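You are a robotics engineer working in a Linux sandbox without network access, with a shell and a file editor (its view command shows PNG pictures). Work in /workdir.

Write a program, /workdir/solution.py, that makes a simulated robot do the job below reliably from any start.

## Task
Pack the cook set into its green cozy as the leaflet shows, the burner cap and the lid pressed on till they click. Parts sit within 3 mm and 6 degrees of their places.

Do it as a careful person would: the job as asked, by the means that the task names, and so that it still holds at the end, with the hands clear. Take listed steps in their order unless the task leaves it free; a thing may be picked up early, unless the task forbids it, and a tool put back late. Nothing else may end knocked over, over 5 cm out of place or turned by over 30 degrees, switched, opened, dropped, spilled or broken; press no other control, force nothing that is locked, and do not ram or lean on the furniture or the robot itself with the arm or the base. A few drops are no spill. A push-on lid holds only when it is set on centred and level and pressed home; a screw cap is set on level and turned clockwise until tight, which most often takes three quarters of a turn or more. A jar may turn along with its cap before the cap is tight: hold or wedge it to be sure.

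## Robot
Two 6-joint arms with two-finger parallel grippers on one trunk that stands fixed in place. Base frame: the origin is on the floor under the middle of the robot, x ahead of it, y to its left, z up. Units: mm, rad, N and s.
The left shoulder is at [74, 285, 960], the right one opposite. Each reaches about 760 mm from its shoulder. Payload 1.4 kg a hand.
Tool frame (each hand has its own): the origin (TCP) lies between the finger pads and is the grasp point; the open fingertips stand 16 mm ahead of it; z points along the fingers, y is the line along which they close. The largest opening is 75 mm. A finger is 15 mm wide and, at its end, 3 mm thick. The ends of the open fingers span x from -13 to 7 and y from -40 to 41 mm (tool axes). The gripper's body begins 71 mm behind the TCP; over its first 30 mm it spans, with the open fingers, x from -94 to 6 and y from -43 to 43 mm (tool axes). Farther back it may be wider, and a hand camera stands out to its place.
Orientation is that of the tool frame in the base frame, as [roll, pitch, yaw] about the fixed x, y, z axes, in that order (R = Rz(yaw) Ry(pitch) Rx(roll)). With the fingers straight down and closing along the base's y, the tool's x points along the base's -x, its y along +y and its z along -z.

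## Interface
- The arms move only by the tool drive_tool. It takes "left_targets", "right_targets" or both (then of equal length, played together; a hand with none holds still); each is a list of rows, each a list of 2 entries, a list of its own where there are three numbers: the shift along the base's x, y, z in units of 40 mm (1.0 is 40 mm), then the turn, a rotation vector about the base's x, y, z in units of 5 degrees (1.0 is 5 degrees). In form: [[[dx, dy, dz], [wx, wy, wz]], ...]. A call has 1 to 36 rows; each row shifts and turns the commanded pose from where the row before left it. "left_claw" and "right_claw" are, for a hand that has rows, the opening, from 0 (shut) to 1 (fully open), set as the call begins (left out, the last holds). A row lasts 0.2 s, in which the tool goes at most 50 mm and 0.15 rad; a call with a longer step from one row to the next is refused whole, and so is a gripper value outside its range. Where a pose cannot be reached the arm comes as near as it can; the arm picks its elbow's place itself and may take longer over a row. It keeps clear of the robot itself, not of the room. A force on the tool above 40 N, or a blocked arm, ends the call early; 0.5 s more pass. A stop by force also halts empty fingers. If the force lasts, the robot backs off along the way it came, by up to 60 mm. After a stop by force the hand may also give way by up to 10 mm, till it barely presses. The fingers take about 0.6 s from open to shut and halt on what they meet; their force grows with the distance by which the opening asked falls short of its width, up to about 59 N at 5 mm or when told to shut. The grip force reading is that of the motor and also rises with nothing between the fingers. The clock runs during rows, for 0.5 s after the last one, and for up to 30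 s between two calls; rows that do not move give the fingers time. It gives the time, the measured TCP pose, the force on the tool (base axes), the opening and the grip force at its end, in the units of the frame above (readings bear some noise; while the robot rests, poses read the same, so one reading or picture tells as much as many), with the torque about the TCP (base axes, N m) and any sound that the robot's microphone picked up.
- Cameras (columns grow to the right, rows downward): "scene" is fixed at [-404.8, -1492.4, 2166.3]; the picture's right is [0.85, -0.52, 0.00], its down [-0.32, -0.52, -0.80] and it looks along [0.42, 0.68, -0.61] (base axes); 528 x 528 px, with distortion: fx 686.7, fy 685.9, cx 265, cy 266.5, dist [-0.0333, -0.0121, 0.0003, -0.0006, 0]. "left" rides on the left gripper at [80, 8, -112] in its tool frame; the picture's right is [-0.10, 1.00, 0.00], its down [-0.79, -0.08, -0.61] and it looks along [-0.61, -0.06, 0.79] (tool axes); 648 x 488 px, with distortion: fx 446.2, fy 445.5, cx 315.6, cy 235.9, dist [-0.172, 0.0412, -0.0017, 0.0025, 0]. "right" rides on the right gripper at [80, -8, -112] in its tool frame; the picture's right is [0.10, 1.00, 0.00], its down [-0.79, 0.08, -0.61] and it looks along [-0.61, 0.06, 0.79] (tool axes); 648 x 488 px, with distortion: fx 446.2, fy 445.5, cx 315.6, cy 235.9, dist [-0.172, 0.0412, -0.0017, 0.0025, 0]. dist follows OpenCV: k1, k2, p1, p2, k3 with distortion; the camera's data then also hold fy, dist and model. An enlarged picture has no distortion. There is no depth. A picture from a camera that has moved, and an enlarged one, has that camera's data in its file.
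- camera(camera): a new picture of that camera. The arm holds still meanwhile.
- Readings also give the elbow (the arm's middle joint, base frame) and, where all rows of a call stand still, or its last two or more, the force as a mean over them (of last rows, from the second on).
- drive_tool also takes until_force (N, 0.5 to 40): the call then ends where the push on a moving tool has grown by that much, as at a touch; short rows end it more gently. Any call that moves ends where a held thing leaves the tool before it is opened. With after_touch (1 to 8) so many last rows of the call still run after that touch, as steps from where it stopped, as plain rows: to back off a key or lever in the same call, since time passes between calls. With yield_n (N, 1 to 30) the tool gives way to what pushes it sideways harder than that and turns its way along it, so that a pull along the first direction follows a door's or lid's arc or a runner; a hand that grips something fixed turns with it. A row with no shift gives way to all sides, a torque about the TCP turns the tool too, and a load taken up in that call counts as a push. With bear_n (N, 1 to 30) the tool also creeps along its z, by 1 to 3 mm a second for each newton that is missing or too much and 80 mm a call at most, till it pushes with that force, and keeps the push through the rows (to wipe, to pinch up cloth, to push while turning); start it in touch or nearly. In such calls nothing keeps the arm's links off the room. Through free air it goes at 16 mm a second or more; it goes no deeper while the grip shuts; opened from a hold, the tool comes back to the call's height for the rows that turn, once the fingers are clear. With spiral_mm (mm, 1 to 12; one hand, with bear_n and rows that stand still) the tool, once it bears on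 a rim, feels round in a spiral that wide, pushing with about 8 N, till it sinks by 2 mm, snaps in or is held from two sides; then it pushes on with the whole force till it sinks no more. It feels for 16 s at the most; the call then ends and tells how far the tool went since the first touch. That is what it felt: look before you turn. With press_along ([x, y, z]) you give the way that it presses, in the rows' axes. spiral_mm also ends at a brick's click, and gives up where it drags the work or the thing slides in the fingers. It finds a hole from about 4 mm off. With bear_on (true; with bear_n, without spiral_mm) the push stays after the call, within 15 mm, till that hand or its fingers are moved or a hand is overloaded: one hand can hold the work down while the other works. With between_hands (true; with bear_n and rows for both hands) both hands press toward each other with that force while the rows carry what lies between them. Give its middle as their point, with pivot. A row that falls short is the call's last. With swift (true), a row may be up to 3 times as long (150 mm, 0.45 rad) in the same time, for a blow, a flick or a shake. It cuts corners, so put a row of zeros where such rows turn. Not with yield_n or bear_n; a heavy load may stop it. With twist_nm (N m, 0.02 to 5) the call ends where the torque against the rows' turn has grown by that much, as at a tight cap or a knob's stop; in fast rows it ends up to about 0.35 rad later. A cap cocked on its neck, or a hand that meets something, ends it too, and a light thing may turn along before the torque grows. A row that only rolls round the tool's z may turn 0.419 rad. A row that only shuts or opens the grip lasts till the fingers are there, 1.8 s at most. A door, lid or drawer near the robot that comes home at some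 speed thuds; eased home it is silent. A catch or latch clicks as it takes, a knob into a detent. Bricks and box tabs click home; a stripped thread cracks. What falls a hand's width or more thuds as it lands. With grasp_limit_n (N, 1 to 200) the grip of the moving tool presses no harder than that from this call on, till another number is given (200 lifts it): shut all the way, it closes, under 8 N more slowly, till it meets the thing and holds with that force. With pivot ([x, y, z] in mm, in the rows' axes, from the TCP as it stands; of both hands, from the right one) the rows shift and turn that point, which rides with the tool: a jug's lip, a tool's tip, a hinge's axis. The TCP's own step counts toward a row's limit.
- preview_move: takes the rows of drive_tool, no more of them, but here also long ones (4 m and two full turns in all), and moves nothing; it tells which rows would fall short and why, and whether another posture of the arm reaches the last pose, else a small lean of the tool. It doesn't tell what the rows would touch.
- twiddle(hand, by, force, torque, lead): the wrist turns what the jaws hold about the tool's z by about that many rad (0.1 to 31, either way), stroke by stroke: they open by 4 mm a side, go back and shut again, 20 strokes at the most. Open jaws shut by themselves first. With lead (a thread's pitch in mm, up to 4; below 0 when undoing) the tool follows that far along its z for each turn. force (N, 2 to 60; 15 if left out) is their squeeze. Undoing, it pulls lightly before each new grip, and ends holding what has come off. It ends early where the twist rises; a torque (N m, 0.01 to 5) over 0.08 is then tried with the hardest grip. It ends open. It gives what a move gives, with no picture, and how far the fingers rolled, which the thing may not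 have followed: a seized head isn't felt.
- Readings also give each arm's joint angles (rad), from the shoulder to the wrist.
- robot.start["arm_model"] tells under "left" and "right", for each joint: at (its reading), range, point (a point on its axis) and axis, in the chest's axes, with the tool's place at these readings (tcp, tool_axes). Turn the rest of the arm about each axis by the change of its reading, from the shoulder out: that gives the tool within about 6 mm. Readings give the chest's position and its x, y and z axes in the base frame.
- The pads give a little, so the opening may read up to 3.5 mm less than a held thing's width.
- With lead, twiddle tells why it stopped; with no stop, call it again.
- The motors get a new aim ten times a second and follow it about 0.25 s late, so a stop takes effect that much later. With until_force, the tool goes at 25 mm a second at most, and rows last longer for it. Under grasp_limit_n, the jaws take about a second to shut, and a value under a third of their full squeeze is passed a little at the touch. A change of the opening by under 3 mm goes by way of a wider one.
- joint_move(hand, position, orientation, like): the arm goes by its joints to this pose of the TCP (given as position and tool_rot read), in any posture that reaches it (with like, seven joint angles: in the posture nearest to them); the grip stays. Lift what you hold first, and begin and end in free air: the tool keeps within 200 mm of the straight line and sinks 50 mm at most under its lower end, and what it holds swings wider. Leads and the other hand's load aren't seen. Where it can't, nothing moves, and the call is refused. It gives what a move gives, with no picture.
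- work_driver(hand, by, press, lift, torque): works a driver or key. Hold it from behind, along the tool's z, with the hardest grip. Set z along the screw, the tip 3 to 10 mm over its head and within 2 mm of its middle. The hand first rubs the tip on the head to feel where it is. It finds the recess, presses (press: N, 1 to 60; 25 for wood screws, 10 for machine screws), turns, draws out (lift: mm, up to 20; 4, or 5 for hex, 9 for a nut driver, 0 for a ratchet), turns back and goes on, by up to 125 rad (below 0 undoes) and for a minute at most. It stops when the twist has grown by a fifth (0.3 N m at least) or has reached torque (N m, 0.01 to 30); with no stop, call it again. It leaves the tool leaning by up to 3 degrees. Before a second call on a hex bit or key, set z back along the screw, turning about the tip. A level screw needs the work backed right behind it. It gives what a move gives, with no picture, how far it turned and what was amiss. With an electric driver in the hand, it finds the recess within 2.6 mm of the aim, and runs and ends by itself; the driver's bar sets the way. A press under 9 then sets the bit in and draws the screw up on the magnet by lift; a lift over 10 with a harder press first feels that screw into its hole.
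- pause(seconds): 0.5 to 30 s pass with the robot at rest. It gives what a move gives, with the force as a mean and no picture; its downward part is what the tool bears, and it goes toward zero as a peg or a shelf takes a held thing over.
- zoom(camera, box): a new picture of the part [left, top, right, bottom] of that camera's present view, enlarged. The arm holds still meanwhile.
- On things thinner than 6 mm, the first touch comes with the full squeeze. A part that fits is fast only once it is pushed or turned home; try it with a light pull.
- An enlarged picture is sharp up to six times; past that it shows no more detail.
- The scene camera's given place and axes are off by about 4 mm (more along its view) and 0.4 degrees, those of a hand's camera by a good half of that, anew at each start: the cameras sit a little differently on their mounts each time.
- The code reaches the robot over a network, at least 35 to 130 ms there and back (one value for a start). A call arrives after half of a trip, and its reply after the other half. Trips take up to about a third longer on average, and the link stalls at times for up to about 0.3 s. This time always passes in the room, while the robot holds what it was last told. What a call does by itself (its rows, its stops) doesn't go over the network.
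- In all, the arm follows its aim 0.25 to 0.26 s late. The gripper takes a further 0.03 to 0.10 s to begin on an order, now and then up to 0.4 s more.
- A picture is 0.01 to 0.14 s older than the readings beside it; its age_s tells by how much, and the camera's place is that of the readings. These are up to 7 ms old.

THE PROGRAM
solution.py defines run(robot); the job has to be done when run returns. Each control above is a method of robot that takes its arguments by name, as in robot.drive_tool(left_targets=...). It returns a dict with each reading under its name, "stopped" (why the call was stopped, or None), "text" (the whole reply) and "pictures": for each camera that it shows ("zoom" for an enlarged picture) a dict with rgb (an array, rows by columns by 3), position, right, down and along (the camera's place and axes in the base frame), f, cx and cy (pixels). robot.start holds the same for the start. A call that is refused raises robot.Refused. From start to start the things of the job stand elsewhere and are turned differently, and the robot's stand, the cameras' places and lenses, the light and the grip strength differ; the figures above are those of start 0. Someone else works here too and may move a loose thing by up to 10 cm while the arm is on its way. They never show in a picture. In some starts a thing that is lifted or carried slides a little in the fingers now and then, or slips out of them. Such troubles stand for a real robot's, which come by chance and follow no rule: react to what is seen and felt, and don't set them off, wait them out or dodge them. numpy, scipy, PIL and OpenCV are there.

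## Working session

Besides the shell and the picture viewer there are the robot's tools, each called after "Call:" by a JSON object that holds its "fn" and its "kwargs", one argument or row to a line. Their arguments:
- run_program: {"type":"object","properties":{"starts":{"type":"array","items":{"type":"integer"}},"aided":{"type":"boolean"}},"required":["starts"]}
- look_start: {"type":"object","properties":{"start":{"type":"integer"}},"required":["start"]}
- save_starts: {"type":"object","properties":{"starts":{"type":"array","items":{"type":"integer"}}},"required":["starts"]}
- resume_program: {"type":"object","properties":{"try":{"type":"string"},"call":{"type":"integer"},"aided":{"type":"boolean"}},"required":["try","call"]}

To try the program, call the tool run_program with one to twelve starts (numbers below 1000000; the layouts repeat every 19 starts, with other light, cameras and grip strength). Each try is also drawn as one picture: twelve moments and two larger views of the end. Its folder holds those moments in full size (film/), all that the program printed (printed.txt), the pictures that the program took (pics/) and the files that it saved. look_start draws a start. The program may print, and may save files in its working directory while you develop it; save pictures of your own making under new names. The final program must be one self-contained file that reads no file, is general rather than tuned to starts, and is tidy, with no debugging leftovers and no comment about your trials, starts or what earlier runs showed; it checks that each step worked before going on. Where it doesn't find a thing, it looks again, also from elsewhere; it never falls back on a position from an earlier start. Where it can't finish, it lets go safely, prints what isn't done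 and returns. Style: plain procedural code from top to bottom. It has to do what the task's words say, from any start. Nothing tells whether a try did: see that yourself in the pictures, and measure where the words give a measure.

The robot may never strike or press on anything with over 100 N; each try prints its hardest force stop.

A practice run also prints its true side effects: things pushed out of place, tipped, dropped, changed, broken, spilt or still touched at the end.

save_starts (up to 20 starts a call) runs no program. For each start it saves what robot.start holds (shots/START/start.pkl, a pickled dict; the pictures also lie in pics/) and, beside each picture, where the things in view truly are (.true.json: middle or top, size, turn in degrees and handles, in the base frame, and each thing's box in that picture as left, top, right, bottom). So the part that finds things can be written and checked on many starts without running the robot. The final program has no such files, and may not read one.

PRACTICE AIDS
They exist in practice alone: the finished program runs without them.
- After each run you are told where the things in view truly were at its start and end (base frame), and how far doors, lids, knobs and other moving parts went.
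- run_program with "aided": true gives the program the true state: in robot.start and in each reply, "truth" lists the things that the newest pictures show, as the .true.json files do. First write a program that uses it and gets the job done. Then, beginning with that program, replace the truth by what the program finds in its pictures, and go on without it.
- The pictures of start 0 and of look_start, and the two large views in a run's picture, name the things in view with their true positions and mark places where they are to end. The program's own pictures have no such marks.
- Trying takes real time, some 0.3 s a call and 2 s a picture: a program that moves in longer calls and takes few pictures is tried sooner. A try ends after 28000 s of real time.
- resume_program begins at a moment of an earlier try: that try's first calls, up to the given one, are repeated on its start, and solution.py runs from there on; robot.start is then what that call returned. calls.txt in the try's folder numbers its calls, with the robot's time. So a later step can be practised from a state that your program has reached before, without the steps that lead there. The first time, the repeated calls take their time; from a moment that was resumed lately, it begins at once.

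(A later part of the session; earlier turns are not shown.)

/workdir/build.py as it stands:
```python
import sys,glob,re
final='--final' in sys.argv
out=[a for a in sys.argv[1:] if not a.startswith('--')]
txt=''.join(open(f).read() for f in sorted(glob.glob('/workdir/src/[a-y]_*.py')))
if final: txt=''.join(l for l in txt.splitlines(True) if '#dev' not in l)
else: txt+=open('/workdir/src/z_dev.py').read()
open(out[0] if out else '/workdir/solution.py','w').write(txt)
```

```bash
cd /workdir; cat src/f_find.py src/g_track.py
```

```text
# ---------------------------------------------------------------- finding things

def circle_votes(pic, radius, height, count):
    """Likely middles of a level circle at this height: each edge pixel votes one radius to either side."""
    image = np.log(tones(pic)['blurred' if scale_at(pic, on_plane(pic, [[324, 150]], height)[0]) > 2.5 else 'sharp'])
    gx, gy = cv2.Sobel(image, -1, 1, 0), cv2.Sobel(image, -1, 0, 1)
    strongest = np.argmax(gx * gx + gy * gy, 2)[..., None]
    gx, gy = (np.take_along_axis(g, strongest, 2)[..., 0] for g in (gx, gy))
    v, u = np.nonzero(cv2.Canny((gx * 1000).astype(np.int16), (gy * 1000).astype(np.int16), 70, 140, L2gradient=True) * pic['free'])
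    if len(u) == 0:
        return []
    pixels = np.c_[u, v].astype(float)
    points = on_plane(pic, pixels, height)[:, :2]
    along = unit(on_plane(pic, pixels + unit(np.c_[-gy[v, u], gx[v, u]]), height)[:, :2] - points)
    across = radius * np.c_[-along[:, 1], along[:, 0]]
    centres = np.r_[points + across, points - across]
    weights = np.tile(np.linalg.norm(np.c_[points, np.full(len(u), height)] - camera_pose(pic)[:3, 3], axis=1), 2)
    votes, xs, ys = np.histogram2d(*centres.T, bins=[np.arange(150, 851, 2), np.arange(-700, 701, 2)], weights=weights)
    votes = cv2.GaussianBlur(votes, (0, 0), 1.5) - cv2.GaussianBlur(votes, (0, 0), 6)
    i, j = np.nonzero((votes == cv2.dilate(votes, np.ones((9, 9)))) & (votes > 0))
    return [np.array([xs[i[k]] + 1, ys[j[k]] + 1, height]) for k in np.argsort(-votes[i, j])[:count]]


def blobs(pic, colour, radius):
    """Pixels at the middles of the patches of a colour that are about as large as a disc of this radius."""
    mask = cv2.morphologyEx((tones(pic)['colour'][colour] & pic['free']).astype(np.uint8), cv2.MORPH_OPEN, np.ones((3, 3)))
    _, _, stats, centres = cv2.connectedComponentsWithStats(mask)
    found = []
    for area, pixel in sorted(zip(stats[1:, 4], centres[1:].tolist()), reverse=True):
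        point = on_plane(pic, [pixel], world['top'] + 20)[0]
        if 0.2 < area / (np.pi * (radius * scale_at(pic, point)) ** 2) < 5 and in_work_area(point):
            found.append(pixel)
    return found[:5]


def in_work_area(point):
    if 'leaflet' in world:
        x, y, _ = apply(inverse(world['leaflet']), point)
        if x > 30 and abs(y) < LEAFLET[1] / 2 - 10:
            return False
    return 170 < point[0] < 830 and abs(point[1] - world['board'][1, 3]) < WORK_AREA


def guesses(pic, name):
    """Poses at which the picture may show the part, a list for each likely spot."""
    spots = []
    if name not in SMALL or name == 'cap':
        radius, height = {'cozy': (75, 36), 'pot': (70, 65), 'caddy': (65.5, 2), 'lid': (71.5, 6), 'cap': (22, 9)}[name]
        for centre in circle_votes(pic, radius, world['top'] + height, 8):
            if in_work_area(centre):
                headings = np.arange(0, 360, 8) if name == 'caddy' else [0]
                spots.append([shift(centre - UP * height) @ about('z', np.radians(a)) for a in headings])
    if name in SMALL:
        colour, low, high = PAINT[name][0]
        attitudes = [(0, 0)] + [(a, 20) for a in range(0, 360, 45)]
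        if name != 'cap':
            attitudes += [(a, b) for a in range(0, 360, 20) for b in (60, 90)] + [(0, 180)]
        for pixel in blobs(pic, colour, 10.5 if name == 'flask' else RADIUS[name]):
            spot = []
            for marked in (21, 40) if name == 'measure' else [(low + high) / 2]:
                for bearing, lean in np.radians(attitudes):
                    rise = RADIUS[name] * np.sin(lean) + max(marked * np.cos(lean), (marked - HEIGHT[name]) * np.cos(lean))
                    floor = ground(on_plane(pic, [pixel], world['top'] + rise)[0])
                    spot.append(shift(on_plane(pic, [pixel], floor + rise)[0])
                                @ about('z', bearing) @ about('y', lean) @ shift(-UP * marked))
            spots.append(spot)
    return spots


def rested(name, T):
    """The nearest pose in which the part stands or lies flat on the board or the table."""
    centre, axis = middle(name, T), T[:3, 2]
    lying = abs(axis[2]) < 0.7
    flat = unit(axis * ([1, 1, 0] if lying else UP))
    centre[2] = ground(centre) + (RADIUS[name] if lying else HEIGHT[name] / 2)
    spin = np.cross(axis, flat)
    attitude = turn(unit(spin) * np.arcsin(np.linalg.norm(spin))) @ shift(-T[:3, 3]) @ T
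    return shift(centre) @ attitude @ shift(-UP * HEIGHT[name] / 2)


def is_flat(name, T):
    flat = rested(name, T)
    return np.linalg.norm(turn_between(T, flat)) < 0.045 and abs(T[2, 3] - flat[2, 3]) < 7


def plausibility(name, T):
    """A part that is neither upright nor flat on its side needs the board's edge or the leaflet to lean on."""
    centre, axis = middle(name, T), T[:3, 2]
    if is_flat(name, T):
        return 1.0 if axis[2] > -0.5 else 0.85
    outward = off_board(centre + unit(axis * [1, 1, 0])) - off_board(centre)
    if abs(off_board(centre)) < max(RADIUS[name], HEIGHT[name] / 2) + 8 and (outward > 0.6 or abs(axis[2]) < 0.7):
        return 0.96
    return 0.75


def refine(pic, name, guess, off, others=()):
    """Fits a loose part, both freely and as it would rest. Gives the surer result: how sure, and the pose."""
    slant = 15 if name in SMALL else 5
    T = fit(pic, SHAPE[name], guess, (15, 15, 6, slant, slant, 15), narrowing(pic, guess, off), others)
    flat = fit(pic, SHAPE[name], rested(name, T), (15, 15, 1, 0.3, 0.3, 15), narrowing(pic, guess, 1.5), others)
    return max([(likeness(pic, name, P, others) * plausibility(name, P), P) for P in (T, flat)], key=lambda item: item[0])


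def polish(pic, name, best, others=()):
    """Fits again from poses round the best one, in case that one hangs on a wrong edge."""
    rng = np.random.default_rng(0)
    for _ in range(8):
        centre = middle(name, best[1])
        nudge = shift(centre + rng.normal(0, 1.5, 3)) @ turn(rng.normal(0, 2.5 / RADIUS[name], 3)) @ shift(-centre)
        best = max(best, refine(pic, name, nudge @ best[1], 1.2, others), key=lambda item: item[0])
    return best


def search(pic, name, others=()):
    """How surely the picture shows the part, and the pose at which it does so best."""
    ranked = []
    for spot in guesses(pic, name):
        colours = [colour_score(pic, name, T, others) for T in (spot[:1] if name == 'caddy' else spot)]
        sigma = 2.5 * scale_at(pic, spot[0][:3, 3])
        rated = [(colour * edge_score(pic, SHAPE[name], T, others, sigma)[0] * plausibility(name, T), T)
                 for T, colour in zip(spot, np.resize(colours, len(spot))) if colour > max(0.15, 0.6 * max(colours))]
        ranked += sorted(rated, key=lambda item: -item[0])[:6]
    guessed = [T for _, T in sorted(ranked, key=lambda item: -item[0])[:7]]
    return max([(0.0, None)] + [refine(pic, name, T, 4, others) for T in guessed], key=lambda item: item[0])


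def find_board(pics):
    """The place where a rectangle of the board's size covers the most wood."""
    best = (-np.inf, None)
    grid = np.stack(np.meshgrid(np.arange(100, 850, 3.0), np.arange(-750, 750, 3.0), [world['top']], indexing='ij'), -1)[:, :, 0]
    wood = seen = 0
    for pic in pics:
        pixels = project(pic, apply(inverse(camera_pose(pic)), grid))
        free = sample(tones(pic)['free'], pixels)
        wood, seen = wood + (free & sample(pic['colour']['wood'], pixels)), seen + free
    evidence = ((wood - 0.2 * seen) / np.maximum(seen, 1)).astype(np.float32)
    for angle in np.arange(-10, 10.1, 0.5):
        spin = cv2.getRotationMatrix2D((250, 125), angle, 1)
        cover = cv2.blur(cv2.warpAffine(evidence, spin, evidence.shape[::-1]), (int(BOARD[1] / 3) | 1, int(BOARD[0] / 3) | 1),
                         borderType=cv2.BORDER_CONSTANT)
        if cover.max() > best[0]:
            i, j = np.unravel_index(cover.argmax(), cover.shape)
            column, row = cv2.invertAffineTransform(spin) @ [j, i, 1]
            best = (cover.max(), shift(grid[0, 0] + [3 * row, 3 * column, 0]) @ about('z', -np.radians(angle)))
    return best[1]


def find_leaflet(pics):
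    """The middle of the leaflet's lower edge, behind the board: inside that edge and its sides it is brighter."""
    half, slope = LEAFLET[1] / 2, unit(LEAFLET * [1, 0, 1])
    rim = [(np.array([0, y, 0]), slope) for y in np.linspace(-half, half, 14)]
    rim += [(slope * s + [0, side * half, 0], np.array([0, -side, 0])) for side in (1, -1) for s in np.linspace(15, 150, 6)]
    probes = np.array([[point + 7 * inward, point - 7 * inward] for point, inward in rim]).reshape(-1, 3)
    x, y, angle = np.meshgrid(np.arange(150, 250, 5), np.arange(-160, 161, 6), np.radians(np.arange(-10, 11, 2)))
    poses = (world['board'] @ shift(np.stack([x, y, 0 * x - BOARD[2]], -1)) @ about('z', angle)).reshape(-1, 4, 4)
    score = 0
    for pic in pics:
        pixels = project(pic, apply(inverse(camera_pose(pic)) @ poses, probes))
        light = sample(cv2.GaussianBlur(np.log(tones(pic)['sharp'][..., 2]), (0, 0), 4) * pic['free'], pixels).reshape(len(poses), -1, 2)
        score = score + ((light[..., 0] - light[..., 1]).clip(-0.3, 0.4) * (light > 0).all(-1)).sum(1)
    return poses[score.argmax()] @ shift([-10, 0, 0])


# ---------------------------------------------------------------- calibration

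def find_camera(pic):
    """Corrects the camera's place on its hand by the outline of the open fingers."""
    arm, half = arms[pic['hand']], pic['width'] / 2
    outer = [(6, 3.2, 14.5), (6, 4.4, 8), (6, 5.8, 0), (6, 8.1, -12), (6, 13.1, -24), (6, 18.2, -36)]
    inner = [(-4.4, 0.05, 15), (-13, 0.4, 8), (-21.1, 0.8, 0), (-29.4, 1.3, -10), (-37.9, 1.8, -20), (-46.7, 2.3, -30)]
    pieces = [(np.array(ends) + [0, half, 0]) * [1, side, 1] for side in (1, -1)
              for chain in (outer, inner, *[[(6, 0.6, 16), (6, 2.4, 16)]] * 2) for ends in zip(chain, chain[1:])]
    points = np.vstack([np.linspace(*ends, 6) for ends in pieces])
    tangents = np.vstack([np.tile(unit(ends[1] - ends[0]), (6, 1)) for ends in pieces])
    rotation = inverse(arm['mount'])[:3, :3]
    grey = np.log(tones(pic)['sharp']).mean(2)
    strength = cv2.GaussianBlur(np.hypot(cv2.Sobel(grey, -1, 1, 0), cv2.Sobel(grey, -1, 0, 1)), (0, 0), 1.5)
    offsets = np.stack(np.meshgrid(*[np.arange(-8, 8.1, 0.8)] * 3), -1).reshape(-1, 3)
    seen = apply(inverse(shift(offsets) @ arm['mount']), points[::2])
    offset = offsets[np.sqrt(sample(strength, project(pic, seen))).sum(1).argmax()]
    for sigma in (2, 1.5, 1, 1):
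        pixels, normals, misses, weights = match_edges(
            pic, apply(inverse(arm['mount']), points - offset), tangents @ rotation.T, sigma)

        def residuals(x):
            moved = project(pic, apply(inverse(arm['mount']), points - x)) - pixels
            return np.r_[((moved * normals).sum(1) - misses) * weights, 0.2 * x]

        offset = least_squares(residuals, offset, loss='soft_l1').x
    return offset


def find_cast(pics):
    """A camera's colour cast, from the wood of the board."""
    a, b, light = np.concatenate([np.array(chroma(pic, (0, 0))).reshape(3, -1) for pic in pics], 1)
    wood = (a > 0.03) & (a < 0.33) & (b > 0.17) & (b < 0.48) & (light > np.median(light))
    return np.array([np.median(a[wood]) - 0.17, np.median(b[wood]) - 0.31]) if wood.sum() > 1000 else np.zeros(2)


def sight_cozy(pic):
    """The cozy's pose as this picture alone shows it, whatever the arm's errors: first by the border of the
    largest green patch, then by its edges. None if it isn't well in view."""
    green = cv2.morphologyEx((tones(pic)['colour']['green'] & pic['free']).astype(np.uint8), cv2.MORPH_OPEN, np.ones((3, 3)))
    patch = max(cv2.findContours(green, cv2.RETR_EXTERNAL, cv2.CHAIN_APPROX_NONE)[0], key=cv2.contourArea, default=[])
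    if len(patch) < 150:
        return None
    border = patch[::3, 0].astype(float)
    guess = shift(on_plane(pic, [border.mean(0)], world['top'] + 20)[0] - UP * 20)
    border = border[sample(cv2.erode(pic['free'].astype(np.uint8), np.ones((9, 9))), border) > 0]
    rims, to_camera = edges(SHAPE['cozy'], UP * 500 + 1, 6)[0], inverse(camera_pose(pic))
    directions = np.exp(1j * np.radians(np.arange(0, 360, 4)))
    directions = np.c_[directions.real, directions.imag].T

    def placed(x):
        return guess @ shift(x[:3]) @ turn(np.radians([x[3], x[4], 0]))

    def outside(x):
        extent = (project(pic, apply(to_camera @ placed(x), rims)) @ directions).max(0)
        return np.r_[(border @ directions - extent).max(1), x / [40, 40, 30, 2, 2]]

    if len(border) < 0.55 * len(patch) / 3:
        return None
    T = placed(least_squares(outside, np.zeros(5), loss='soft_l1', x_scale=5, max_nfev=40).x)
    T = fit(pic, SHAPE['cozy'], T, (10, 10, 10, 5, 5, 5), narrowing(pic, T, 2))
    shown = sample(pic['free'], project(pic, apply(to_camera @ T, rims))).mean()
    note('  sight', pic['hand'], pic.get('n'), likeness(pic, 'cozy', T), shown, T[:3, 3], tilt(T))  #dev
    return T if shown > 0.6 and likeness(pic, 'cozy', T) > 0.55 else None


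def calibrate(sightings):
    """Finds the joint errors of both arms, and the board's height, with which all sightings (pictures and poses)
    show the cozy level and on one spot of the board. Gives that spot, or None if they don't agree."""
    spread = np.r_[np.radians([0.5, 3, 3, 3, 3, 3]), np.radians([0.01, 0.3, 0.3, 1, 1, 0.5])]
    seen = np.array([inverse(camera_pose(pic)) @ T for pic, T in sightings])
    trust = np.minimum(1, 300 / seen[:, 2, 3:]) ** 2

    def residuals(x):
        errors = dict(zip(SIDE, x[3:].reshape(2, 12) * spread))
        poses = np.array([true_pose(pic['hand'], pic['joints'], errors[pic['hand']]) @ arms[pic['hand']]['camera']
                          for pic, _ in sightings]) @ seen
        misses = np.c_[(poses[:, :3, 3] - x[:3]) / [1.5, 1.5, 1.2], np.degrees(poses[:, :2, 2]) / 0.4]
        return np.r_[(trust * misses).ravel(), x[3:], (x[2] - world['top']) / 20]

    best = least_squares(residuals, np.r_[sightings[-1][1][:3, 3], np.zeros(24)], loss='soft_l1', f_scale=2, max_nfev=20)
    note('calib', len(sightings), 'top', best.x[2], 'rms', np.sqrt((best.fun ** 2).mean()), *np.degrees(best.x[3:].reshape(2, 12) * spread))  #dev
    if np.sqrt((best.fun ** 2).mean()) > 1.5:
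        return None
    for hand, errors in zip(SIDE, best.x[3:].reshape(2, 12) * spread):
        arms[hand]['calibration'] = errors
    return best.x[:3]


# ---------------------------------------------------------------- keeping track of the parts

def screens(pic, skip, near):
    """The shapes and poses of what may hide a part near this point."""
    found = [(SHAPE[name], T) for name, T in world['parts'].items()
             if name not in skip and np.linalg.norm((T[:3, 3] - near)[:2]) < RADIUS[name] + 130]
    if arms[pic['hand']]['holds'] and arms[pic['hand']]['holds'][0] not in skip:
        name, held = arms[pic['hand']]['holds']
        found.append((SHAPE[name], true_pose(pic['hand'], pic['joints']) @ held))
    return found


def taken(name, T):
    """Whether another part is known to be on this spot. A small part may well lie in a large one."""
    return any(np.linalg.norm((middle(name, T) - middle(other, P))[:2]) < 0.6 * max(RADIUS[name], RADIUS[other])
               for other, P in world['parts'].items()
               if other != name and other not in world['packed'] and (name not in SMALL or other in SMALL))


def confirm(robot, name, T):
    """Takes a close look at where the part may be, and another if it shows off that spot. Keeps its pose and
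    gives the hand that saw it, if it is there."""
    for _ in range(3):
        centre = middle(name, T)
        facing = np.arctan2(T[1, 2], T[0, 2]) if name == 'measure' and abs(T[2, 2]) < 0.7 else None
        if facing is not None and np.cos(facing) < 0:
            facing += np.pi
        hand = look_at(robot, SIDE, centre, 200 + RADIUS[name], 30, facing, (name, T))
        if hand is None:
            break
        pic = photo(robot, hand, centre, RADIUS[name] + 45)
        hiding = screens(pic, [name], T[:3, 3])
        best = max(search(pic, name, hiding), refine(pic, name, T, 4, hiding), key=lambda item: item[0])
        score, T = polish(pic, name, best, hiding) if best[0] > 0.2 else best
        note('confirm', name, hand, pic['n'], score, versus(name, T), 'taken' if score > SURE and taken(name, T) else '')  #dev
        if score < 0.3 or taken(name, T):
            break
        if np.linalg.norm(middle(name, T) - centre) < 25:
            if score > SURE:
                world['parts'][name] = T
                return hand
            break
    return None


def find_in(robot, name, pics):
    """Follows up the likeliest sightings of the part in these pictures."""
    tried = []
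    for score, T in sorted((search(pic, name) for pic in pics), key=lambda item: -item[0]):
        if score > 0.12 and len(tried) < 3 and not taken(name, T) and all(np.linalg.norm(T[:3, 3] - p) > 30 for p in tried):
            if confirm(robot, name, T):
                return True
            tried.append(T[:3, 3])
    return False


def overview(robot, hand, spots, distance, slant=25):
    """Pictures of these spots of the table; y counts outward on the hand's side."""
    return [photo(robot, hand) for x, y in spots
            if look_at(robot, [hand], (x, -SIDE[hand] * y, world['top']), distance, slant)]


def locate(robot, name):
    """Finds the part anew: where it was last seen, then round there, then all over the table."""
    last = world['parts'].pop(name, None)
    if last is not None:
        if confirm(robot, name, last):
            return True
        hand = look_at(robot, SIDE, middle(name, last), 380, 15)
        if hand and find_in(robot, name, [photo(robot, hand)]):
            return True
    sides = ['left', 'right'] if name in ('pot', 'lid') else ['right', 'left']
    return any(find_in(robot, name, overview(robot, hand, spots, distance, slant))
               for spots, distance, slant in ((SURVEY, 400, 25), (SEARCH, 330, 10)) for hand in sides)


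def check_surroundings(robot, name):
    """Looks for other loose parts that have been moved into the present view. Tells whether there are any."""
    pic, moved = photo(robot, next(hand for hand in SIDE if not arms[hand]['parked'])), False
    for other in ORDER:
        if other != name and other not in world['packed']:
            (score, T), known = search(pic, other), world['parts'].get(other)
            if (score > (SURE if other in SMALL else 0.55) and not taken(other, T)
                    and (known is None or np.linalg.norm(middle(other, T) - middle(other, known)) > 20)):
                note('moved?', other, score, versus(other, T))  #dev
                moved |= bool(confirm(robot, other, T))
    return moved


def packed_shape():
    """The packed parts as one shape, in the cozy's frame."""
    shape = []
    for name in world['packed']:
        T = inverse(world['parts']['cozy']) @ world['parts'][name]
        for x, y, profile in SHAPE[name]:
            at = apply(T, [x, y, 0])
            shape.append((at[0], at[1], [(r, z + at[2]) for r, z in profile]))
    return shape


def move_packed(names, before, after):
    for name in names:
        world['parts'][name] = after @ inverse(before) @ world['parts'][name]


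def track_packed(pic, off):
    """Fits the packed parts, which stand level, to the picture: all together, then by the pot alone, then the
    caddy, which has play in the pot. Gives the share of their edges that the picture shows."""
    parts, packed, before = world['parts'], world['packed'], world['parts']['cozy']
    shape, hiding = packed_shape(), screens(pic, packed, before[:3, 3])
    holds = arms[pic['hand']]['holds']
    rise = 0.05 if holds and holds[0] not in SMALL else off / 3
    after = level(fit(pic, shape, before, (off, off, rise, 0.01, 0.01, 1.5), narrowing(pic, before, off), hiding))
    score, length = edge_score(pic, shape, after, hiding, 1.5)
    if score < 0.45 or length < 60:
        return 0.0
    move_packed(packed, before, after)
    for name, play, along in (('pot', 0.7, packed), ('caddy', 1.5, [n for n in packed[2:] if n != 'lid'])):
        if name in packed:
            before = parts[name]
            after = fit(pic, SHAPE[name], before, (play, play, 0.05, 0.01, 0.01, 2 * play), narrowing(pic, before, play),
                        screens(pic, [name], before[:3, 3]))
            move_packed(along, before, level(after))
    return score


def find_packed(pic):
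    """Finds the packed parts in a picture, wherever they may have been moved."""
    before, shape = world['parts']['cozy'], packed_shape()
    radius, height = (70, 70) if 'pot' in world['packed'] else (75, 36)
    turns = np.radians(np.arange(0, 360, 8) if 'caddy' in world['packed'] else [0])
    poses = [shift(centre - UP * height) @ about('z', heading(before) + angle)
             for centre in circle_votes(pic, radius, world['top'] + height, 3) for angle in turns
             if np.linalg.norm((centre - before[:3, 3])[:2]) < 130]
    sigma = 2 * scale_at(pic, before[:3, 3])
    move_packed(world['packed'], before, max([before] + poses, key=lambda T: edge_score(pic, shape, T, (), sigma)[0]))
    return track_packed(pic, 4)


def track_held(pic):
    """Fits the part in the hand to the picture, and tells whether it is there. It is taken to have slid or
    swung between the fingers only if that fits clearly better."""
    hand = pic['hand']
    (name, held), tool = arms[hand]['holds'], true_pose(hand, pic['joints'])
    hiding, axes = screens(pic, [name], tool[:3, 3]), tool[:3, :3]
    firm = (2, 2, 2, 1.5, 1.5, 1.5) if name in ('pot', 'caddy', 'lid') else (2, 1, 2, 0.2, 0.3, 0.2)
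    T = fit(pic, SHAPE[name], tool @ held, firm, narrowing(pic, tool, 1.5), hiding, axes)
    score = presence(pic, name, T, hiding)
    firm_score = score  #dev
    for swings, slides in (((0, -12, 12, -25, 25), (0,)), (range(-90, 91, 15), (0, 9))):
        for swing, slide in [(a, b) for a in np.radians(swings) for b in slides]:
            guess = raised(tool, -slide) @ shift(PINCH) @ about('y', swing) @ shift(-PINCH) @ held
            P = fit(pic, SHAPE[name], guess, (5, 1, 5, 2, 9, 3), narrowing(pic, guess, 3), hiding, axes)
            score, T = max((score, T), (0.9 * presence(pic, name, P, hiding), P), key=lambda item: item[0])
        if score > SEATED:
            break
    if score > HELD:
        arms[hand]['holds'] = name, inverse(tool) @ T
    note('  held', pic['n'], firm_score, score, 'moved', (inverse(tool) @ T)[:3, 3] - held[:3, 3], np.degrees(turn_between(held, inverse(tool) @ T)))  #dev
    return score > HELD


def inspect(robot, hands):
    """Looks into the cozy and brings the packed parts' poses up to date. Gives the hand that saw them, or None."""
    for distance, slant in ((280, 30), (380, 25)):
        centre = middle('pot', world['parts']['cozy'])
        hand = look_at(robot, hands, centre, distance, slant) or look_at(robot, SIDE, centre, distance, slant)
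        pic = photo(robot, hand, centre, 105) if distance < 300 else photo(robot, hand)
        score = track_packed(pic, 4) if distance < 300 else find_packed(pic)
        note('inspect', hand, pic['n'], score, relative())  #dev
        if score > 0.45:
            world['inspected by'] = hand
            return hand
    return None


def is_seated(robot, hand, name):
    """Checks by sight that the part sits in its seat, and counts it as packed if so."""
    parts, known = world['parts'], dict(world['parts'])
    world['packed'].append(name)
    parts[name] = shift(seat_pose(name)[:3, 3]) @ about('z', heading(parts[name]))
    hand = inspect(robot, [hand])
    if hand:
        seat = seat_pose(name)
        pic = photo(robot, hand, middle(name, seat), RADIUS[name] + 25)
        hiding = screens(pic, [name], seat[:3, 3])
        fits = [fit(pic, SHAPE[name], raised(parts[name], up), (1, 1, 2, 3, 3, 4), narrowing(pic, seat, 1.5), hiding)
                for up in (0, 5, 12)]
        score, T = max([(presence(pic, name, T, hiding), T) for T in fits], key=lambda item: item[0])
        miss = inverse(seat_pose(name)) @ T
        note('seated?', name, pic['n'], score, 'miss', miss[:3, 3], tilt(miss), 'yaw %.1f' % np.degrees(heading(miss)), relative(name))  #dev
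        if score > SEATED and np.linalg.norm(miss[:2, 3]) < 3 and abs(miss[2, 3]) < 3.5 and tilt(miss) < 5:
            return True
    world['packed'].remove(name)
    parts.update(known)
    world['inspected by'] = None
    return False


def circle_cozy(robot, hand, cozy):
    """Sightings of the cozy by one hand from three sides, each a picture and a pose."""
    sightings = []
    for aside, slant in ((-1, 20), (0, 50), (1, 20), (0, 15), (0.5, 35), (-0.5, 35)):
        centre = middle('cozy', sightings[-1][1] if sightings else cozy)
        outward = np.arctan2(centre[1] + 300 * SIDE[hand], centre[0] - 60)
        if len(sightings) < 3 and look_at(robot, [hand], centre, 260, slant, outward + aside):
            pic = photo(robot, hand, centre, 115) if sightings else photo(robot, hand)
            T = sight_cozy(pic)
            sightings += [] if T is None else [(pic, T)]
    return sightings


def survey(robot):
    """Looks the table over, calibrates both arms on the cozy, and finds the parts. Tells if there is a cozy."""
    pics = []
    for hand, arm in arms.items():
        mine = overview(robot, hand, SURVEY, 400)
        arm['cast'] = find_cast(mine)
        arm['camera'] = shift(np.median([find_camera(dict(pic)) for pic in mine], 0)) @ arm['mount']
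        pics += mine
    spot, views = None, pics
    for _ in range(3):
        sightings = [(pic, T) for pic in views for T in [sight_cozy(pic)] if T is not None]
        if sightings:
            cozy = sightings[-1][1]
            world['board'] = shift([cozy[0, 3] - 25, cozy[1, 3], world['top']])
            world['leaflet'] = world['board'] @ shift([170, 0, -BOARD[2]])
            close = [circle_cozy(robot, hand, cozy) for hand in list(SIDE)[::-1]]
            spot = calibrate(sightings + sum(close, [])) if min(map(len, close)) > 1 else None
        if spot is not None:
            break
        views = [pic for hand in SIDE for pic in overview(robot, hand, SEARCH[::4] + SEARCH[5:6], 330, 10)]
    else:
        return False
    world['top'], world['parts']['cozy'] = spot[2], shift(spot)
    world['board'] = find_board(pics)
    world['leaflet'] = find_leaflet(pics)
    for name in ['pot', 'lid', 'caddy', 'burner', 'match case', 'measure', 'flask', 'cap']:
        find_in(robot, name, pics) or locate(robot, name)
    return True
```

```bash
cd /workdir; cat src/h_act.py src/z_dev.py; cat dev/lg.sh
```

```text
# ---------------------------------------------------------------- handling the parts

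def lower(robot, hand, goal, step=2.5):
    """Glides down to a pose, with a light push if the tool hangs back. Gives how far above it the tool stays."""
    for push in (0, 2, 4):
        glide(robot, hand, goal, step, push)
        lag = (arms[hand]['read'] - as_read(hand, goal))[:3, 3]
        note('    lag', lag)  #dev
        if lag[2] < 2.5:
            break
    if push:
        glide(robot, hand, goal, 4)
    return lag[2]


def lift(robot, hand, height):
    drive(robot, hand, line(arms[hand]['command'], aim_for(hand, raised(tool_pose(hand), height)), 8))


def let_go(robot, hand):
    """Opens the fingers as far as there is room, and draws them up off the part."""
    arm, tool = arms[hand], tool_pose(hand)
    (name, held), width = arm['holds'], arm['width'] + 1.3
    roomy = [more for more in (24, 18, 14, 10) if clearance(apply(tool, hand_points(width + more))) > 3]
    set_fingers(robot, hand, width + max(roomy, default=6))
    arm['holds'], world['parts'][name] = None, tool @ held
    glide(robot, hand, raised(tool, 25), 4)
    lift(robot, hand, max(world['top'] + 80 - tool[2, 3], 10))


def reach_round(robot, hand, name, grasp, opening):
    """Steers the open fingers round the part by sight. Tells whether they got there."""
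    parts = world['parts']
    planned = parts[name]
    top = apply(planned, edges(SHAPE[name], UP * 500 + 1, 5)[0])[:, 2].max()
    if not travel(robot, hand, raised(planned @ grasp, top + 26 - apply(planned @ grasp, PINCH)[2]), opening):
        return False
    for first in (True, False):
        pic = photo(robot, hand, middle(name, parts[name]), RADIUS[name] + 40)
        hiding = screens(pic, [name], planned[:3, 3])
        offsets = np.r_[np.zeros((1, 3)), 6 * np.eye(3), -6 * np.eye(3)] if first else np.zeros((1, 3))
        fits = [fit(pic, SHAPE[name], shift(offset) @ parts[name], (8, 8, 3, 1, 1, 3), narrowing(pic, planned, 1.5 + first), hiding)
                for offset in offsets]
        T = max(fits, key=lambda T: presence(pic, name, T, hiding))
        score, length = edge_score(pic, SHAPE[name], T, hiding)
        note('  approach', pic['n'], score, length / RADIUS[name], likeness(pic, name, T, hiding), 'moved', middle(name, T) - middle(name, parts[name]), np.degrees(turn_between(parts[name], T)))  #dev
        if length > 3 * RADIUS[name]:
            if score < 0.55 or np.linalg.norm(middle(name, T) - middle(name, planned)) > 20:
                break
            parts[name] = T
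        if first:
            settle(robot, hand, raised(parts[name] @ grasp, 12))
        elif lower(robot, hand, parts[name] @ grasp) < 6:
            return True
    lift(robot, hand, 50)
    return False


def gripped(name, held, grasp):
    """The part's pose in the tool's frame once the pads have squared it up and pushed it to their middle."""
    if name != 'pot':
        spin = np.cross(held[:3, 2], unit(held[:3, 2] * [1, 0, 1]))
        held = shift(PINCH) @ turn(spin) @ shift(-PINCH) @ held
    return shift([0, -apply(held @ grasp, PINCH)[1], 0]) @ held


def pick_up(robot, name, plan):
    """Grips the part and lifts it. If it hangs otherwise than it should, it is put back. Tells whether it is held."""
    hand, arm, parts = plan['hand'], arms[plan['hand']], world['parts']
    if not reach_round(robot, hand, name, plan['grasp'], pick_opening(plan['width'])):
        return False
    set_fingers(robot, hand, 0)
    tool = tool_pose(hand)
    held = inverse(tool) @ parts.pop(name)
    note('  grip', 'width', arm['width'], 'off', (held @ plan['grasp'])[:3, 3])  #dev
    arm['holds'] = name, gripped(name, held, plan['grasp'])
    lift(robot, hand, 30)
    if see_held(robot, hand):
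        return True
    if arm['holds']:
        glide(robot, hand, tool, 3)
        let_go(robot, hand)
    return False


def see_held(robot, hand):
    """Tells whether a new picture shows the part in the fingers. A hand that has lost it opens and rises."""
    arm = arms[hand]
    name, held = arm['holds']
    T = tool_pose(hand) @ held
    if arm['width'] > 6 or name == 'pot':
        seen = track_held(photo(robot, hand, middle(name, T), RADIUS[name] + 30))
        if seen or name != 'pot':
            return seen
    note('LOST', name, arm['width'])  #dev
    arm['holds'], world['parts'][name] = None, rested(name, T)
    set_fingers(robot, hand, 20)
    lift(robot, hand, 40)
    return False


def best_heading(hand, place):
    """The place, turned about the upright so that the hand gets there best with the part as it is held."""
    name, held = arms[hand]['holds']
    turns = np.radians(np.arange(0, 360, 5)) if name != 'caddy' else np.zeros(1)
    centre = middle(name, place)
    places = shift(centre) @ about('z', turns) @ shift(-centre) @ place
    cost = rate_poses(hand, places @ inverse(held), release_opening(arms[hand]['width']), 80, 0.5, 7, [name])
    cost += 0.3 * (1 - np.cos(turns))
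    note('  heading', np.degrees(turns[cost.argmin()]), cost.min())  #dev
    return places[cost.argmin()] if np.isfinite(cost.min()) else None


def set_down(robot, hand, place):
    """Puts the held part down on the table."""
    arm = arms[hand]
    travel(robot, hand, raised(place @ inverse(arm['holds'][1]), 25))
    if see_held(robot, hand) or arm['holds']:
        goal = place @ inverse(arm['holds'][1])
        settle(robot, hand, raised(goal, 12))
        glide(robot, hand, raised(goal, -5), 2)
        let_go(robot, hand)


def steer(robot, hand, place):
    """Brings the held part straight over its seat by sight, first above the rim and then just above the
    seat's mouth. Gives the tool's pose with the part seated, or None."""
    arm = arms[hand]
    name, held = arm['holds']
    goal, off = place @ inverse(held), 3
    for height, within in ((rim_height() - place[2, 3] + 14, 3), (SEAT[name][2] + 6, 1)):
        for attempt in range(7):
            glide(robot, hand, raised(goal, height), 6)
            part = tool_pose(hand) @ arm['holds'][1]
            pic = photo(robot, hand, part[:3, 3], 75) if name in SMALL else photo(robot, hand)
            learn_droop(hand, raised(goal, height))
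            if not track_held(pic) or np.linalg.norm(turn_between(held, arm['holds'][1]) * [1, 1, 0.5]) > 0.1:
                return None
            seen = track_packed(pic, off) or (name in SMALL and off > 2 and find_packed(photo(robot, hand)))
            if not seen:
                return None
            seat = seat_pose(name)
            seat = seat @ about('z', heading(place) - heading(seat))
            miss = inverse(raised(seat, height)) @ tool_pose(hand) @ arm['holds'][1]
            goal, off = seat @ inverse(arm['holds'][1]), 1.5
            note('  steer', pic['n'], seen, 'h', height, 'miss', seat[:3, :3] @ miss[:3, 3], tilt(miss), relative(name))  #dev
            if np.linalg.norm(miss[:2, 3]) > 20:
                return None
            if np.linalg.norm(miss[:2, 3]) < within + attempt / 4 and abs(miss[2, 3]) < 3 + within and tilt(miss) < 1 + within:
                break
        else:
            return None
    return goal


def rim_height():
    return max(world['parts'][name][2, 3] + HEIGHT[name] for name in world['packed'][:2])


def press_home(robot, hand, goal):
    """Presses the held cap or lid straight down, harder and harder. Tells whether it was heard to click."""
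    arm = arms[hand]
    for push in (6, 11, 16, 21, 26):
        if 'snap' in arm['heard'] or glide(robot, hand, goal, 5, push)['stopped']:
            break
        note('  press', push, (arms[hand]['read'] - as_read(hand, goal))[:3, 3], np.degrees(turn_between(as_read(hand, goal), arms[hand]['read'])))  #dev
    drive(robot, hand, line(arm['command'], aim_for(hand, goal), 12))
    return 'snap' in arm['heard']


def put_in(robot, hand, place):
    """Steers the held part over its seat, eases it in, lowers it and lets go. Tells whether it went home."""
    name = arms[hand]['holds'][0]
    goal = steer(robot, hand, place)
    if goal is None:
        return False
    arms[hand]['heard'] = ''
    home = lower(robot, hand, raised(goal, max(SEAT[name][2] - 8, 0)), 1) < 5
    note('  entered', home, relative(name))  #dev
    if name in ('cap', 'lid'):
        home = home and press_home(robot, hand, goal)
    else:
        home = home and lower(robot, hand, raised(goal, -1)) < 5
    if home:
        let_go(robot, hand)
    return home


def carry(robot, name, plan):
    """Takes the part where the plan says. If it won't go into its seat, it is put back. Tells whether it went in."""
    hand, arm, origin = plan['hand'], arms[plan['hand']], world['parts'][name]
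    if not pick_up(robot, name, plan):
        return False
    for _ in range(3 if plan['seat'] else 0):
        seat = seat_pose(name)
        place = best_heading(hand, seat @ about('z', heading(plan['place']) - heading(seat)))
        if place is None:
            break
        over = raised(place @ inverse(arm['holds'][1]), rim_height() - place[2, 3] + 22)
        if travel(robot, hand, over) and put_in(robot, hand, place):
            return True
        world['inspected by'] = None
        glide(robot, hand, raised(tool_pose(hand), max(over[2, 3] - tool_pose(hand)[2, 3], 0)), 3)
        if not see_held(robot, hand):
            break
    if arm['holds']:
        place = None if plan['seat'] else best_heading(hand, plan['place'])
        set_down(robot, hand, origin if place is None else place)
    return False


def pack(robot, name):
    """Takes a part to its seat, by as many carries as that needs. Tells whether it sits there."""
    tried = []
    for _ in range(DEV.get('tries', 7)):
        if not locate(robot, name):
            return False
        check_surroundings(robot, name)
        plan = plan_carry(name, tried)
        if plan and not plan['seat'] and look_at(robot, [plan['hand']], plan['place'][:3, 3], 260, 20):
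            plan = plan_carry(name, tried) if check_surroundings(robot, name) else plan
        if plan is None:
            return False
        note('PLAN', name, plan['hand'], plan['seat'], plan['info'])  #dev
        tried.append((plan['hand'], world['parts'][name] @ plan['grasp']))
        if plan['seat'] and world['inspected by'] != plan['hand']:
            inspect(robot, [plan['hand']])
        if carry(robot, name, plan) and is_seated(robot, plan['hand'], name):
            return True
    return False


def run(robot):
    world.update(top=749.0, board=shift([450, 0, 749]), parts={}, packed=[])
    world['inspected by'] = None
    for hand in list(SIDE)[::-1]:
        arms[hand] = {'calibration': np.zeros(12), 'holds': None, 'parked': False, 'droop': np.zeros(6), 'heard': '',
                      'lens': robot.start['pictures'][hand], 'mask margin': 2.0}
    take_readings(robot.start)
    note_truth(robot.start)  #dev
    for arm in arms.values():
        arm['command'] = arm['read']
        arm['camera'] = inverse(arm['read']) @ given_pose(arm['lens'])
        arm['mount'], arm['mounts'] = arm['camera'].copy(), [arm['camera'][:3, 3]]
    if survey(robot):
        world['packed'].append('cozy')
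        for name in ORDER:
            if not pack(robot, name):
                break
    for hand in SIDE:
        park(robot, hand)
    missing = [name for name in ORDER if name not in world['packed']]
    print('Not packed: ' + ', '.join(missing) if missing else 'The cook set is packed.')


# ---- dev
import pickle, time
DEV = {'log': None, 't': 0, 'pics': [], 'truth': {}, 'tries': 5}
NAME={'burner':'brass spirit burner','cap':'black burner cap','measure':'blue fuel measure','match case':'yellow match case','flask':'small fuel flask','cozy':'green pot cozy','pot':'wide camp pot','lid':'wide camp pot lid','caddy':'orange caddy'}
def fmt(x):
    if isinstance(x, np.ndarray): return '[' + ' '.join('%.1f' % v for v in x.ravel()) + ']'
    if isinstance(x, (float, np.floating)): return '%.2f' % x
    return str(x)
def note(*a):
    if DEV.get('stdout'): print(*map(fmt, a)); return
    if DEV['log'] is None: DEV['log'] = open('log.txt', 'w')
    print('%5.0f' % DEV['t'], *map(fmt, a), file=DEV['log'], flush=True)
def note_truth(reply):
    for t in reply.get('truth') or []: DEV['truth'][t['name']] = t
def note_reply(hand, reply):
    DEV['t'] = reply['t']; note_truth(reply)
    odd = {k: v for k, v in reply.items() if k not in ('t', 'text', 'pictures', 'truth', 'stopped') and not k.startswith(('left_', 'right_', 'chest')) and 'allow a turn' not in k and k != 'stops so far'}
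    if odd or reply['stopped']: note('REPLY', hand, reply['stopped'], odd)
def note_photo(pic, reply):
    note_truth(reply); DEV['n'] = pic['n'] = DEV.get('n', 0) + 1
    pic['truth'] = {t['name']: t for t in reply.get('truth') or []}
    import os; os.makedirs('p', exist_ok=True)
    d = {k: v for k, v in pic.items() if k != 'rgb'}; d['png'] = cv2.imencode('.png', pic['rgb'])[1]; d['tag'] = DEV.get('tag')
    d['arms'] = {h: {k: v for k, v in a.items() if k != 'lens'} for h, a in arms.items()}; d['world'] = {k: v for k, v in world.items() if k != 'sightings'}
    pickle.dump(d, open('p/%03d.pkl' % pic['n'], 'wb'))
def load_pic(f, restore=False):
    d = pickle.load(open(f, 'rb')); d['rgb'] = cv2.imdecode(d.pop('png'), 1)
    if restore: arms.update(d['arms']); world.clear(); world.update(d['world'])
    return d
def draw(pic, items, k=1):
    im = cv2.resize(pic['rgb'][..., ::-1], None, fx=k, fy=k, interpolation=cv2.INTER_CUBIC)
    for shape, T, *o in items:
        X = visible_edges(pic, shape, T, o[0] if o else ())[0]
        for u in project(pic, apply(inverse(camera_pose(pic)) @ T, X)): cv2.circle(im, tuple(int(x) for x in ((u + .5) * k * 4 - 2)), 3, (255, 255, 0), -1, cv2.LINE_AA, 2)
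    return im
def versus(name, T, truth=None):
    t = (truth or DEV['truth']).get(NAME[name])
    if not t or T is None: return 'no truth'
    s = fmt(middle(name, T) - t['centre']) + ' tilt %.1f/%d' % (tilt(T), t['tilt'])
    return s + (' yaw %.1f/%d' % (np.degrees(heading(T)), t['yaw']) if name == 'caddy' else '')
def relative(name=None):
    tr = DEV['truth']; c = lambda n: np.array(tr[NAME[n]]['centre'], float)
    if not tr: return ''
    try:
        if name in (None, 'pot'):
            return 'TRUE pot-cozy %s' % fmt((c('pot') - c('cozy'))[:2]) + (' est %s' % fmt((world['parts']['pot'] - world['parts']['cozy'])[:2, 3]) if 'pot' in world['packed'] else '')
        parent, place, _ = SEAT[name]; seat = c(parent) - UP * HEIGHT[parent] / 2 + apply(about('z', np.radians(tr[NAME[parent]]['yaw'])), place)
        return 'TRUE %s t%d' % (fmt(c(name) - UP * HEIGHT[name] / 2 - seat), tr[NAME[name]]['tilt'])
    except KeyError: return ''
#!/bin/bash
# lg.sh run from to : condensed log
awk -v a=${2:-0} -v b=${3:-99999} '$1>=a && $1<=b' /workdir/runs/$1/log.txt | grep -v "held\|settle\|approach\|steer\|lag\|sight\|inspect\|heading\|press \|entered" | cut -c1-130
```

```bash
cd /workdir; python3 build.py && python3 -c "import solution"
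```

```text
(no output)
```

Call:
{"fn": "run_program", "kwargs": {
  "starts": [6,2,5,0,7,8,9,11],
  "aided": true
}}

```text
start 6: the program ran to its end; ended at 723 s after 351 calls; force stops 0; side effects: none; picture: runs/024_start6/film.png
truly, at the start (base frame, mm): wide camp pot middle [374.0, 205.0, 782.0], turned -90.0 degrees; orange caddy middle [383.0, -173.0, 775.0], turned -26.0 degrees; brass spirit burner middle [551.0, -223.0, 768.0], turned 168.0 degrees; small fuel flask middle [258.0, -171.0, 765.0], turned 44.0 degrees; blue fuel measure middle [363.0, -310.0, 770.0], turned -148.0 degrees; yellow match case middle [465.0, -313.0, 774.0], turned 41.0 degrees; black burner cap middle [569.0, -394.0, 747.0], turned 72.0 degrees; wide camp pot lid middle [494.0, 387.0, 761.0], turned 11.0 degrees; cook set board middle [429.0, 30.0, 744.0], turned -90.0 degrees; green pot cozy middle [454.0, 30.0, 767.0], turned -90.0 degrees; teal pack towel middle [465.0, -712.0, 761.0]
truly, at the end (base frame, mm): wide camp pot middle [457.0, 30.0, 787.0], turned -60.0 degrees; orange caddy middle [459.0, 29.0, 783.0], turned -91.0 degrees; brass spirit burner middle [459.0, 65.0, 780.0], turned -109.0 degrees; wide camp pot lid middle [457.0, 30.0, 827.0], turned -40.0 degrees; cook set board middle [429.0, 30.0, 744.0], turned -90.0 degrees; green pot cozy middle [456.0, 30.0, 767.0], turned -90.0 degrees
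The cook set is packed.

start 2: the program ran to its end; ended at 753 s after 365 calls; force stops 0; side effects: none; picture: runs/024_start2/film.png
truly, at the start (base frame, mm): wide camp pot middle [399.0, 297.0, 782.0], turned -46.0 degrees; orange caddy middle [421.0, -86.0, 775.0], turned 10.0 degrees; brass spirit burner middle [364.0, 42.0, 768.0], turned -59.0 degrees; small fuel flask middle [660.0, -176.0, 765.0], turned 125.0 degrees; blue fuel measure middle [349.0, -223.0, 770.0], turned 108.0 degrees; yellow match case middle [361.0, -272.0, 774.0], turned -51.0 degrees; black burner cap middle [542.0, -94.0, 756.0], turned 167.0 degrees; wide camp pot lid middle [608.0, 421.0, 760.0], turned 103.0 degrees; cook set board middle [479.0, 80.0, 744.0], turned -90.0 degrees; green pot cozy middle [504.0, 80.0, 767.0], turned -90.0 degrees
truly, at the end (base frame, mm): wide camp pot middle [507.0, 82.0, 787.0], turned -21.0 degrees; orange caddy middle [508.0, 82.0, 783.0], turned -89.0 degrees; brass spirit burner middle [508.0, 119.0, 780.0], turned -137.0 degrees; yellow match case middle [467.0, 73.0, 787.0], turned 27.0 degrees; black burner cap middle [508.0, 119.0, 798.0], turned -111.0 degrees; wide camp pot lid middle [507.0, 82.0, 827.0], turned 57.0 degrees; cook set board middle [479.0, 80.0, 744.0], turned -90.0 degrees; green pot cozy middle [506.0, 81.0, 767.0], turned -90.0 degrees; teal pack towel middle [515.0, -662.0, 761.0]
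The cook set is packed.

start 5: the program ran to its end; ended at 1134 s after 547 calls; force stops 0; side effects: none; picture: runs/024_start5/film.png
truly, at the start (base frame, mm): wide camp pot middle [368.0, 202.0, 782.0], turned -78.0 degrees; orange caddy middle [354.0, -340.0, 775.0], turned 90.0 degrees; brass spirit burner middle [645.0, -228.0, 764.0], turned 172.0 degrees; small fuel flask middle [588.0, -312.0, 774.0], turned -39.0 degrees; blue fuel measure middle [299.0, -276.0, 753.0], turned -79.0 degrees; yellow match case middle [370.0, -17.0, 774.0], turned 92.0 degrees; black burner cap middle [507.0, -313.0, 756.0], turned -168.0 degrees; wide camp pot lid middle [602.0, 352.0, 761.0], turned -58.0 degrees; cook set board middle [479.0, 30.0, 744.0], turned -90.0 degrees; green pot cozy middle [504.0, 30.0, 767.0], turned -90.0 degrees
truly, at the end (base frame, mm): wide camp pot middle [502.0, 24.0, 787.0], turned -148.0 degrees; orange caddy middle [503.0, 25.0, 783.0], turned -91.0 degrees; brass spirit burner middle [504.0, 61.0, 780.0], turned -172.0 degrees; yellow match case middle [461.0, 15.0, 787.0], turned 171.0 degrees; black burner cap middle [504.0, 61.0, 798.0], turned -62.0 degrees; wide camp pot lid middle [502.0, 24.0, 827.0], turned -92.0 degrees; cook set board middle [479.0, 30.0, 744.0], turned -90.0 degrees
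The cook set is packed.

start 0: the program ran to its end; ended at 1004 s after 496 calls; force stops 0; side effects: none; picture: runs/024_start0/film.png
truly, at the start (base frame, mm): wide camp pot middle [474.0, 205.0, 782.0], turned -90.0 degrees; orange caddy middle [411.0, -207.0, 775.0], turned 88.0 degrees; brass spirit burner middle [531.0, -277.0, 768.0], turned -41.0 degrees; small fuel flask middle [414.0, 47.0, 774.0], turned 64.0 degrees; blue fuel measure middle [453.0, -325.0, 770.0], turned 58.0 degrees; yellow match case middle [354.0, -107.0, 751.0], turned -90.0 degrees; black burner cap middle [747.0, -238.0, 747.0], turned 26.0 degrees; wide camp pot lid middle [565.0, 413.0, 761.0], turned -24.0 degrees; cook set board middle [529.0, 30.0, 744.0], turned -90.0 degrees; green pot cozy middle [554.0, 30.0, 767.0], turned -90.0 degrees
truly, at the end (base frame, mm): wide camp pot middle [557.0, 30.0, 787.0], turned -73.0 degrees; orange caddy middle [559.0, 30.0, 783.0], turned -93.0 degrees; brass spirit burner middle [561.0, 66.0, 780.0], turned 1.0 degrees; yellow match case middle [517.0, 21.0, 787.0], turned 110.0 degrees; black burner cap middle [561.0, 66.0, 798.0], turned 69.0 degrees; wide camp pot lid middle [557.0, 30.0, 827.0], turned -59.0 degrees
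The cook set is packed.

start 7: the program ran to its end; ended at 1826 s after 827 calls; force stops 0; side effects: none; picture: runs/024_start7/film.png
truly, at the start (base frame, mm): wide camp pot middle [474.0, 255.0, 782.0], turned -90.0 degrees; orange caddy middle [484.0, -100.0, 775.0], turned -90.0 degrees; brass spirit burner middle [458.0, -287.0, 768.0], turned 135.0 degrees; small fuel flask middle [629.0, -207.0, 774.0], turned -73.0 degrees; blue fuel measure middle [345.0, 29.0, 753.0], turned 88.0 degrees; yellow match case middle [559.0, -203.0, 774.0], turned -13.0 degrees; black burner cap middle [565.0, -303.0, 755.0], turned 96.0 degrees; wide camp pot lid middle [659.0, 430.0, 759.0], turned -120.0 degrees; cook set board middle [529.0, 80.0, 744.0], turned -90.0 degrees; green pot cozy middle [554.0, 80.0, 767.0], turned -90.0 degrees; teal pack towel middle [565.0, -662.0, 761.0]
truly, at the end (base frame, mm): wide camp pot middle [568.0, 106.0, 787.0], turned -148.0 degrees; orange caddy middle [568.0, 106.0, 783.0], turned -93.0 degrees; brass spirit burner middle [569.0, 141.0, 780.0], turned 115.0 degrees; blue fuel measure middle [561.0, 61.0, 782.0], turned -101.0 degrees; yellow match case middle [525.0, 98.0, 787.0], turned 55.0 degrees; black burner cap middle [569.0, 141.0, 798.0], turned -116.0 degrees; wide camp pot lid middle [568.0, 106.0, 827.0], turned -153.0 degrees; green pot cozy middle [568.0, 105.0, 767.0], turned -91.0 degrees; cook set board middle [529.0, 80.0, 744.0], turned -90.0 degrees
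The cook set is packed.

start 8: the program ran to its end; ended at 789 s after 398 calls; force stops 1, the hardest at 40 N; side effects: none; picture: runs/024_start8/film.png
truly, at the start (base frame, mm): wide camp pot middle [357.0, 161.0, 782.0], turned -112.0 degrees; orange caddy middle [492.0, -207.0, 775.0], turned -81.0 degrees; brass spirit burner middle [372.0, -68.0, 768.0], turned -153.0 degrees; small fuel flask middle [370.0, -155.0, 774.0], turned 98.0 degrees; blue fuel measure middle [441.0, -368.0, 770.0], turned -32.0 degrees; yellow match case middle [598.0, -285.0, 774.0], turned -17.0 degrees; black burner cap middle [308.0, -271.0, 751.0], turned 26.0 degrees; wide camp pot lid middle [506.0, 367.0, 761.0], turned -4.0 degrees; cook set board middle [479.0, -20.0, 744.0], turned -90.0 degrees; green pot cozy middle [504.0, -20.0, 767.0], turned -90.0 degrees
truly, at the end (base frame, mm): wide camp pot middle [508.0, -19.0, 787.0], turned -122.0 degrees; orange caddy middle [509.0, -18.0, 783.0], turned -89.0 degrees; brass spirit burner middle [508.0, 18.0, 780.0], turned -57.0 degrees; yellow match case middle [468.0, -28.0, 787.0], turned -12.0 degrees; black burner cap middle [508.0, 18.0, 798.0], turned 87.0 degrees; wide camp pot lid middle [508.0, -19.0, 827.0], turned -42.0 degrees
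The cook set is packed.

start 9: the program ran to its end; ended at 691 s after 345 calls; force stops 0; side effects: none; picture: runs/024_start9/film.png
truly, at the start (base frame, mm): wide camp pot middle [374.0, 105.0, 782.0], turned -90.0 degrees; orange caddy middle [407.0, -251.0, 775.0], turned -19.0 degrees; brass spirit burner middle [516.0, -469.0, 764.0], turned -78.0 degrees; small fuel flask middle [368.0, -373.0, 774.0], turned -90.0 degrees; blue fuel measure middle [324.0, -445.0, 770.0], turned -173.0 degrees; yellow match case middle [548.0, -328.0, 774.0], turned 174.0 degrees; black burner cap middle [262.0, -290.0, 752.0], turned 98.0 degrees; wide camp pot lid middle [473.0, 291.0, 761.0], turned 75.0 degrees; cook set board middle [429.0, -70.0, 744.0], turned -90.0 degrees; green pot cozy middle [454.0, -70.0, 767.0], turned -90.0 degrees
truly, at the end (base frame, mm): wide camp pot middle [458.0, -69.0, 787.0], turned -117.0 degrees; orange caddy middle [459.0, -69.0, 783.0], turned -90.0 degrees; brass spirit burner middle [459.0, -33.0, 780.0], turned 26.0 degrees; yellow match case middle [418.0, -78.0, 787.0], turned -170.0 degrees; black burner cap middle [459.0, -33.0, 798.0], turned 78.0 degrees; wide camp pot lid middle [458.0, -69.0, 827.0], turned -12.0 degrees; cook set board middle [429.0, -70.0, 744.0], turned -90.0 degrees; green pot cozy middle [457.0, -69.0, 767.0], turned -90.0 degrees
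The cook set is packed.

start 11: the program ran to its end; ended at 1529 s after 731 calls; force stops 0; side effects: none; picture: runs/024_start11/film.png
truly, at the start (base frame, mm): wide camp pot middle [331.0, 192.0, 782.0], turned 176.0 degrees; orange caddy middle [384.0, -200.0, 775.0], turned -90.0 degrees; brass spirit burner middle [522.0, 121.0, 768.0], turned -179.0 degrees; small fuel flask middle [485.0, -457.0, 756.0], turned 175.0 degrees; blue fuel measure middle [536.0, -207.0, 770.0], turned 103.0 degrees; yellow match case middle [435.0, -428.0, 751.0], turned -170.0 degrees; black burner cap middle [569.0, -346.0, 756.0], turned -115.0 degrees; wide camp pot lid middle [577.0, 294.0, 761.0], turned -10.0 degrees; cook set board middle [429.0, -20.0, 744.0], turned -90.0 degrees; green pot cozy middle [454.0, -20.0, 767.0], turned -90.0 degrees; teal pack towel middle [465.0, -762.0, 761.0]
truly, at the end (base frame, mm): wide camp pot middle [455.0, -16.0, 787.0], turned 152.0 degrees; orange caddy middle [456.0, -15.0, 783.0], turned -90.0 degrees; brass spirit burner middle [456.0, 21.0, 780.0], turned -152.0 degrees; yellow match case middle [414.0, -26.0, 787.0], turned -169.0 degrees; black burner cap middle [456.0, 21.0, 798.0], turned -27.0 degrees; wide camp pot lid middle [455.0, -16.0, 827.0], turned -31.0 degrees; cook set board middle [429.0, -20.0, 744.0], turned -90.0 degrees; green pot cozy middle [454.0, -16.0, 767.0], turned -91.0 degrees
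The cook set is packed.
```

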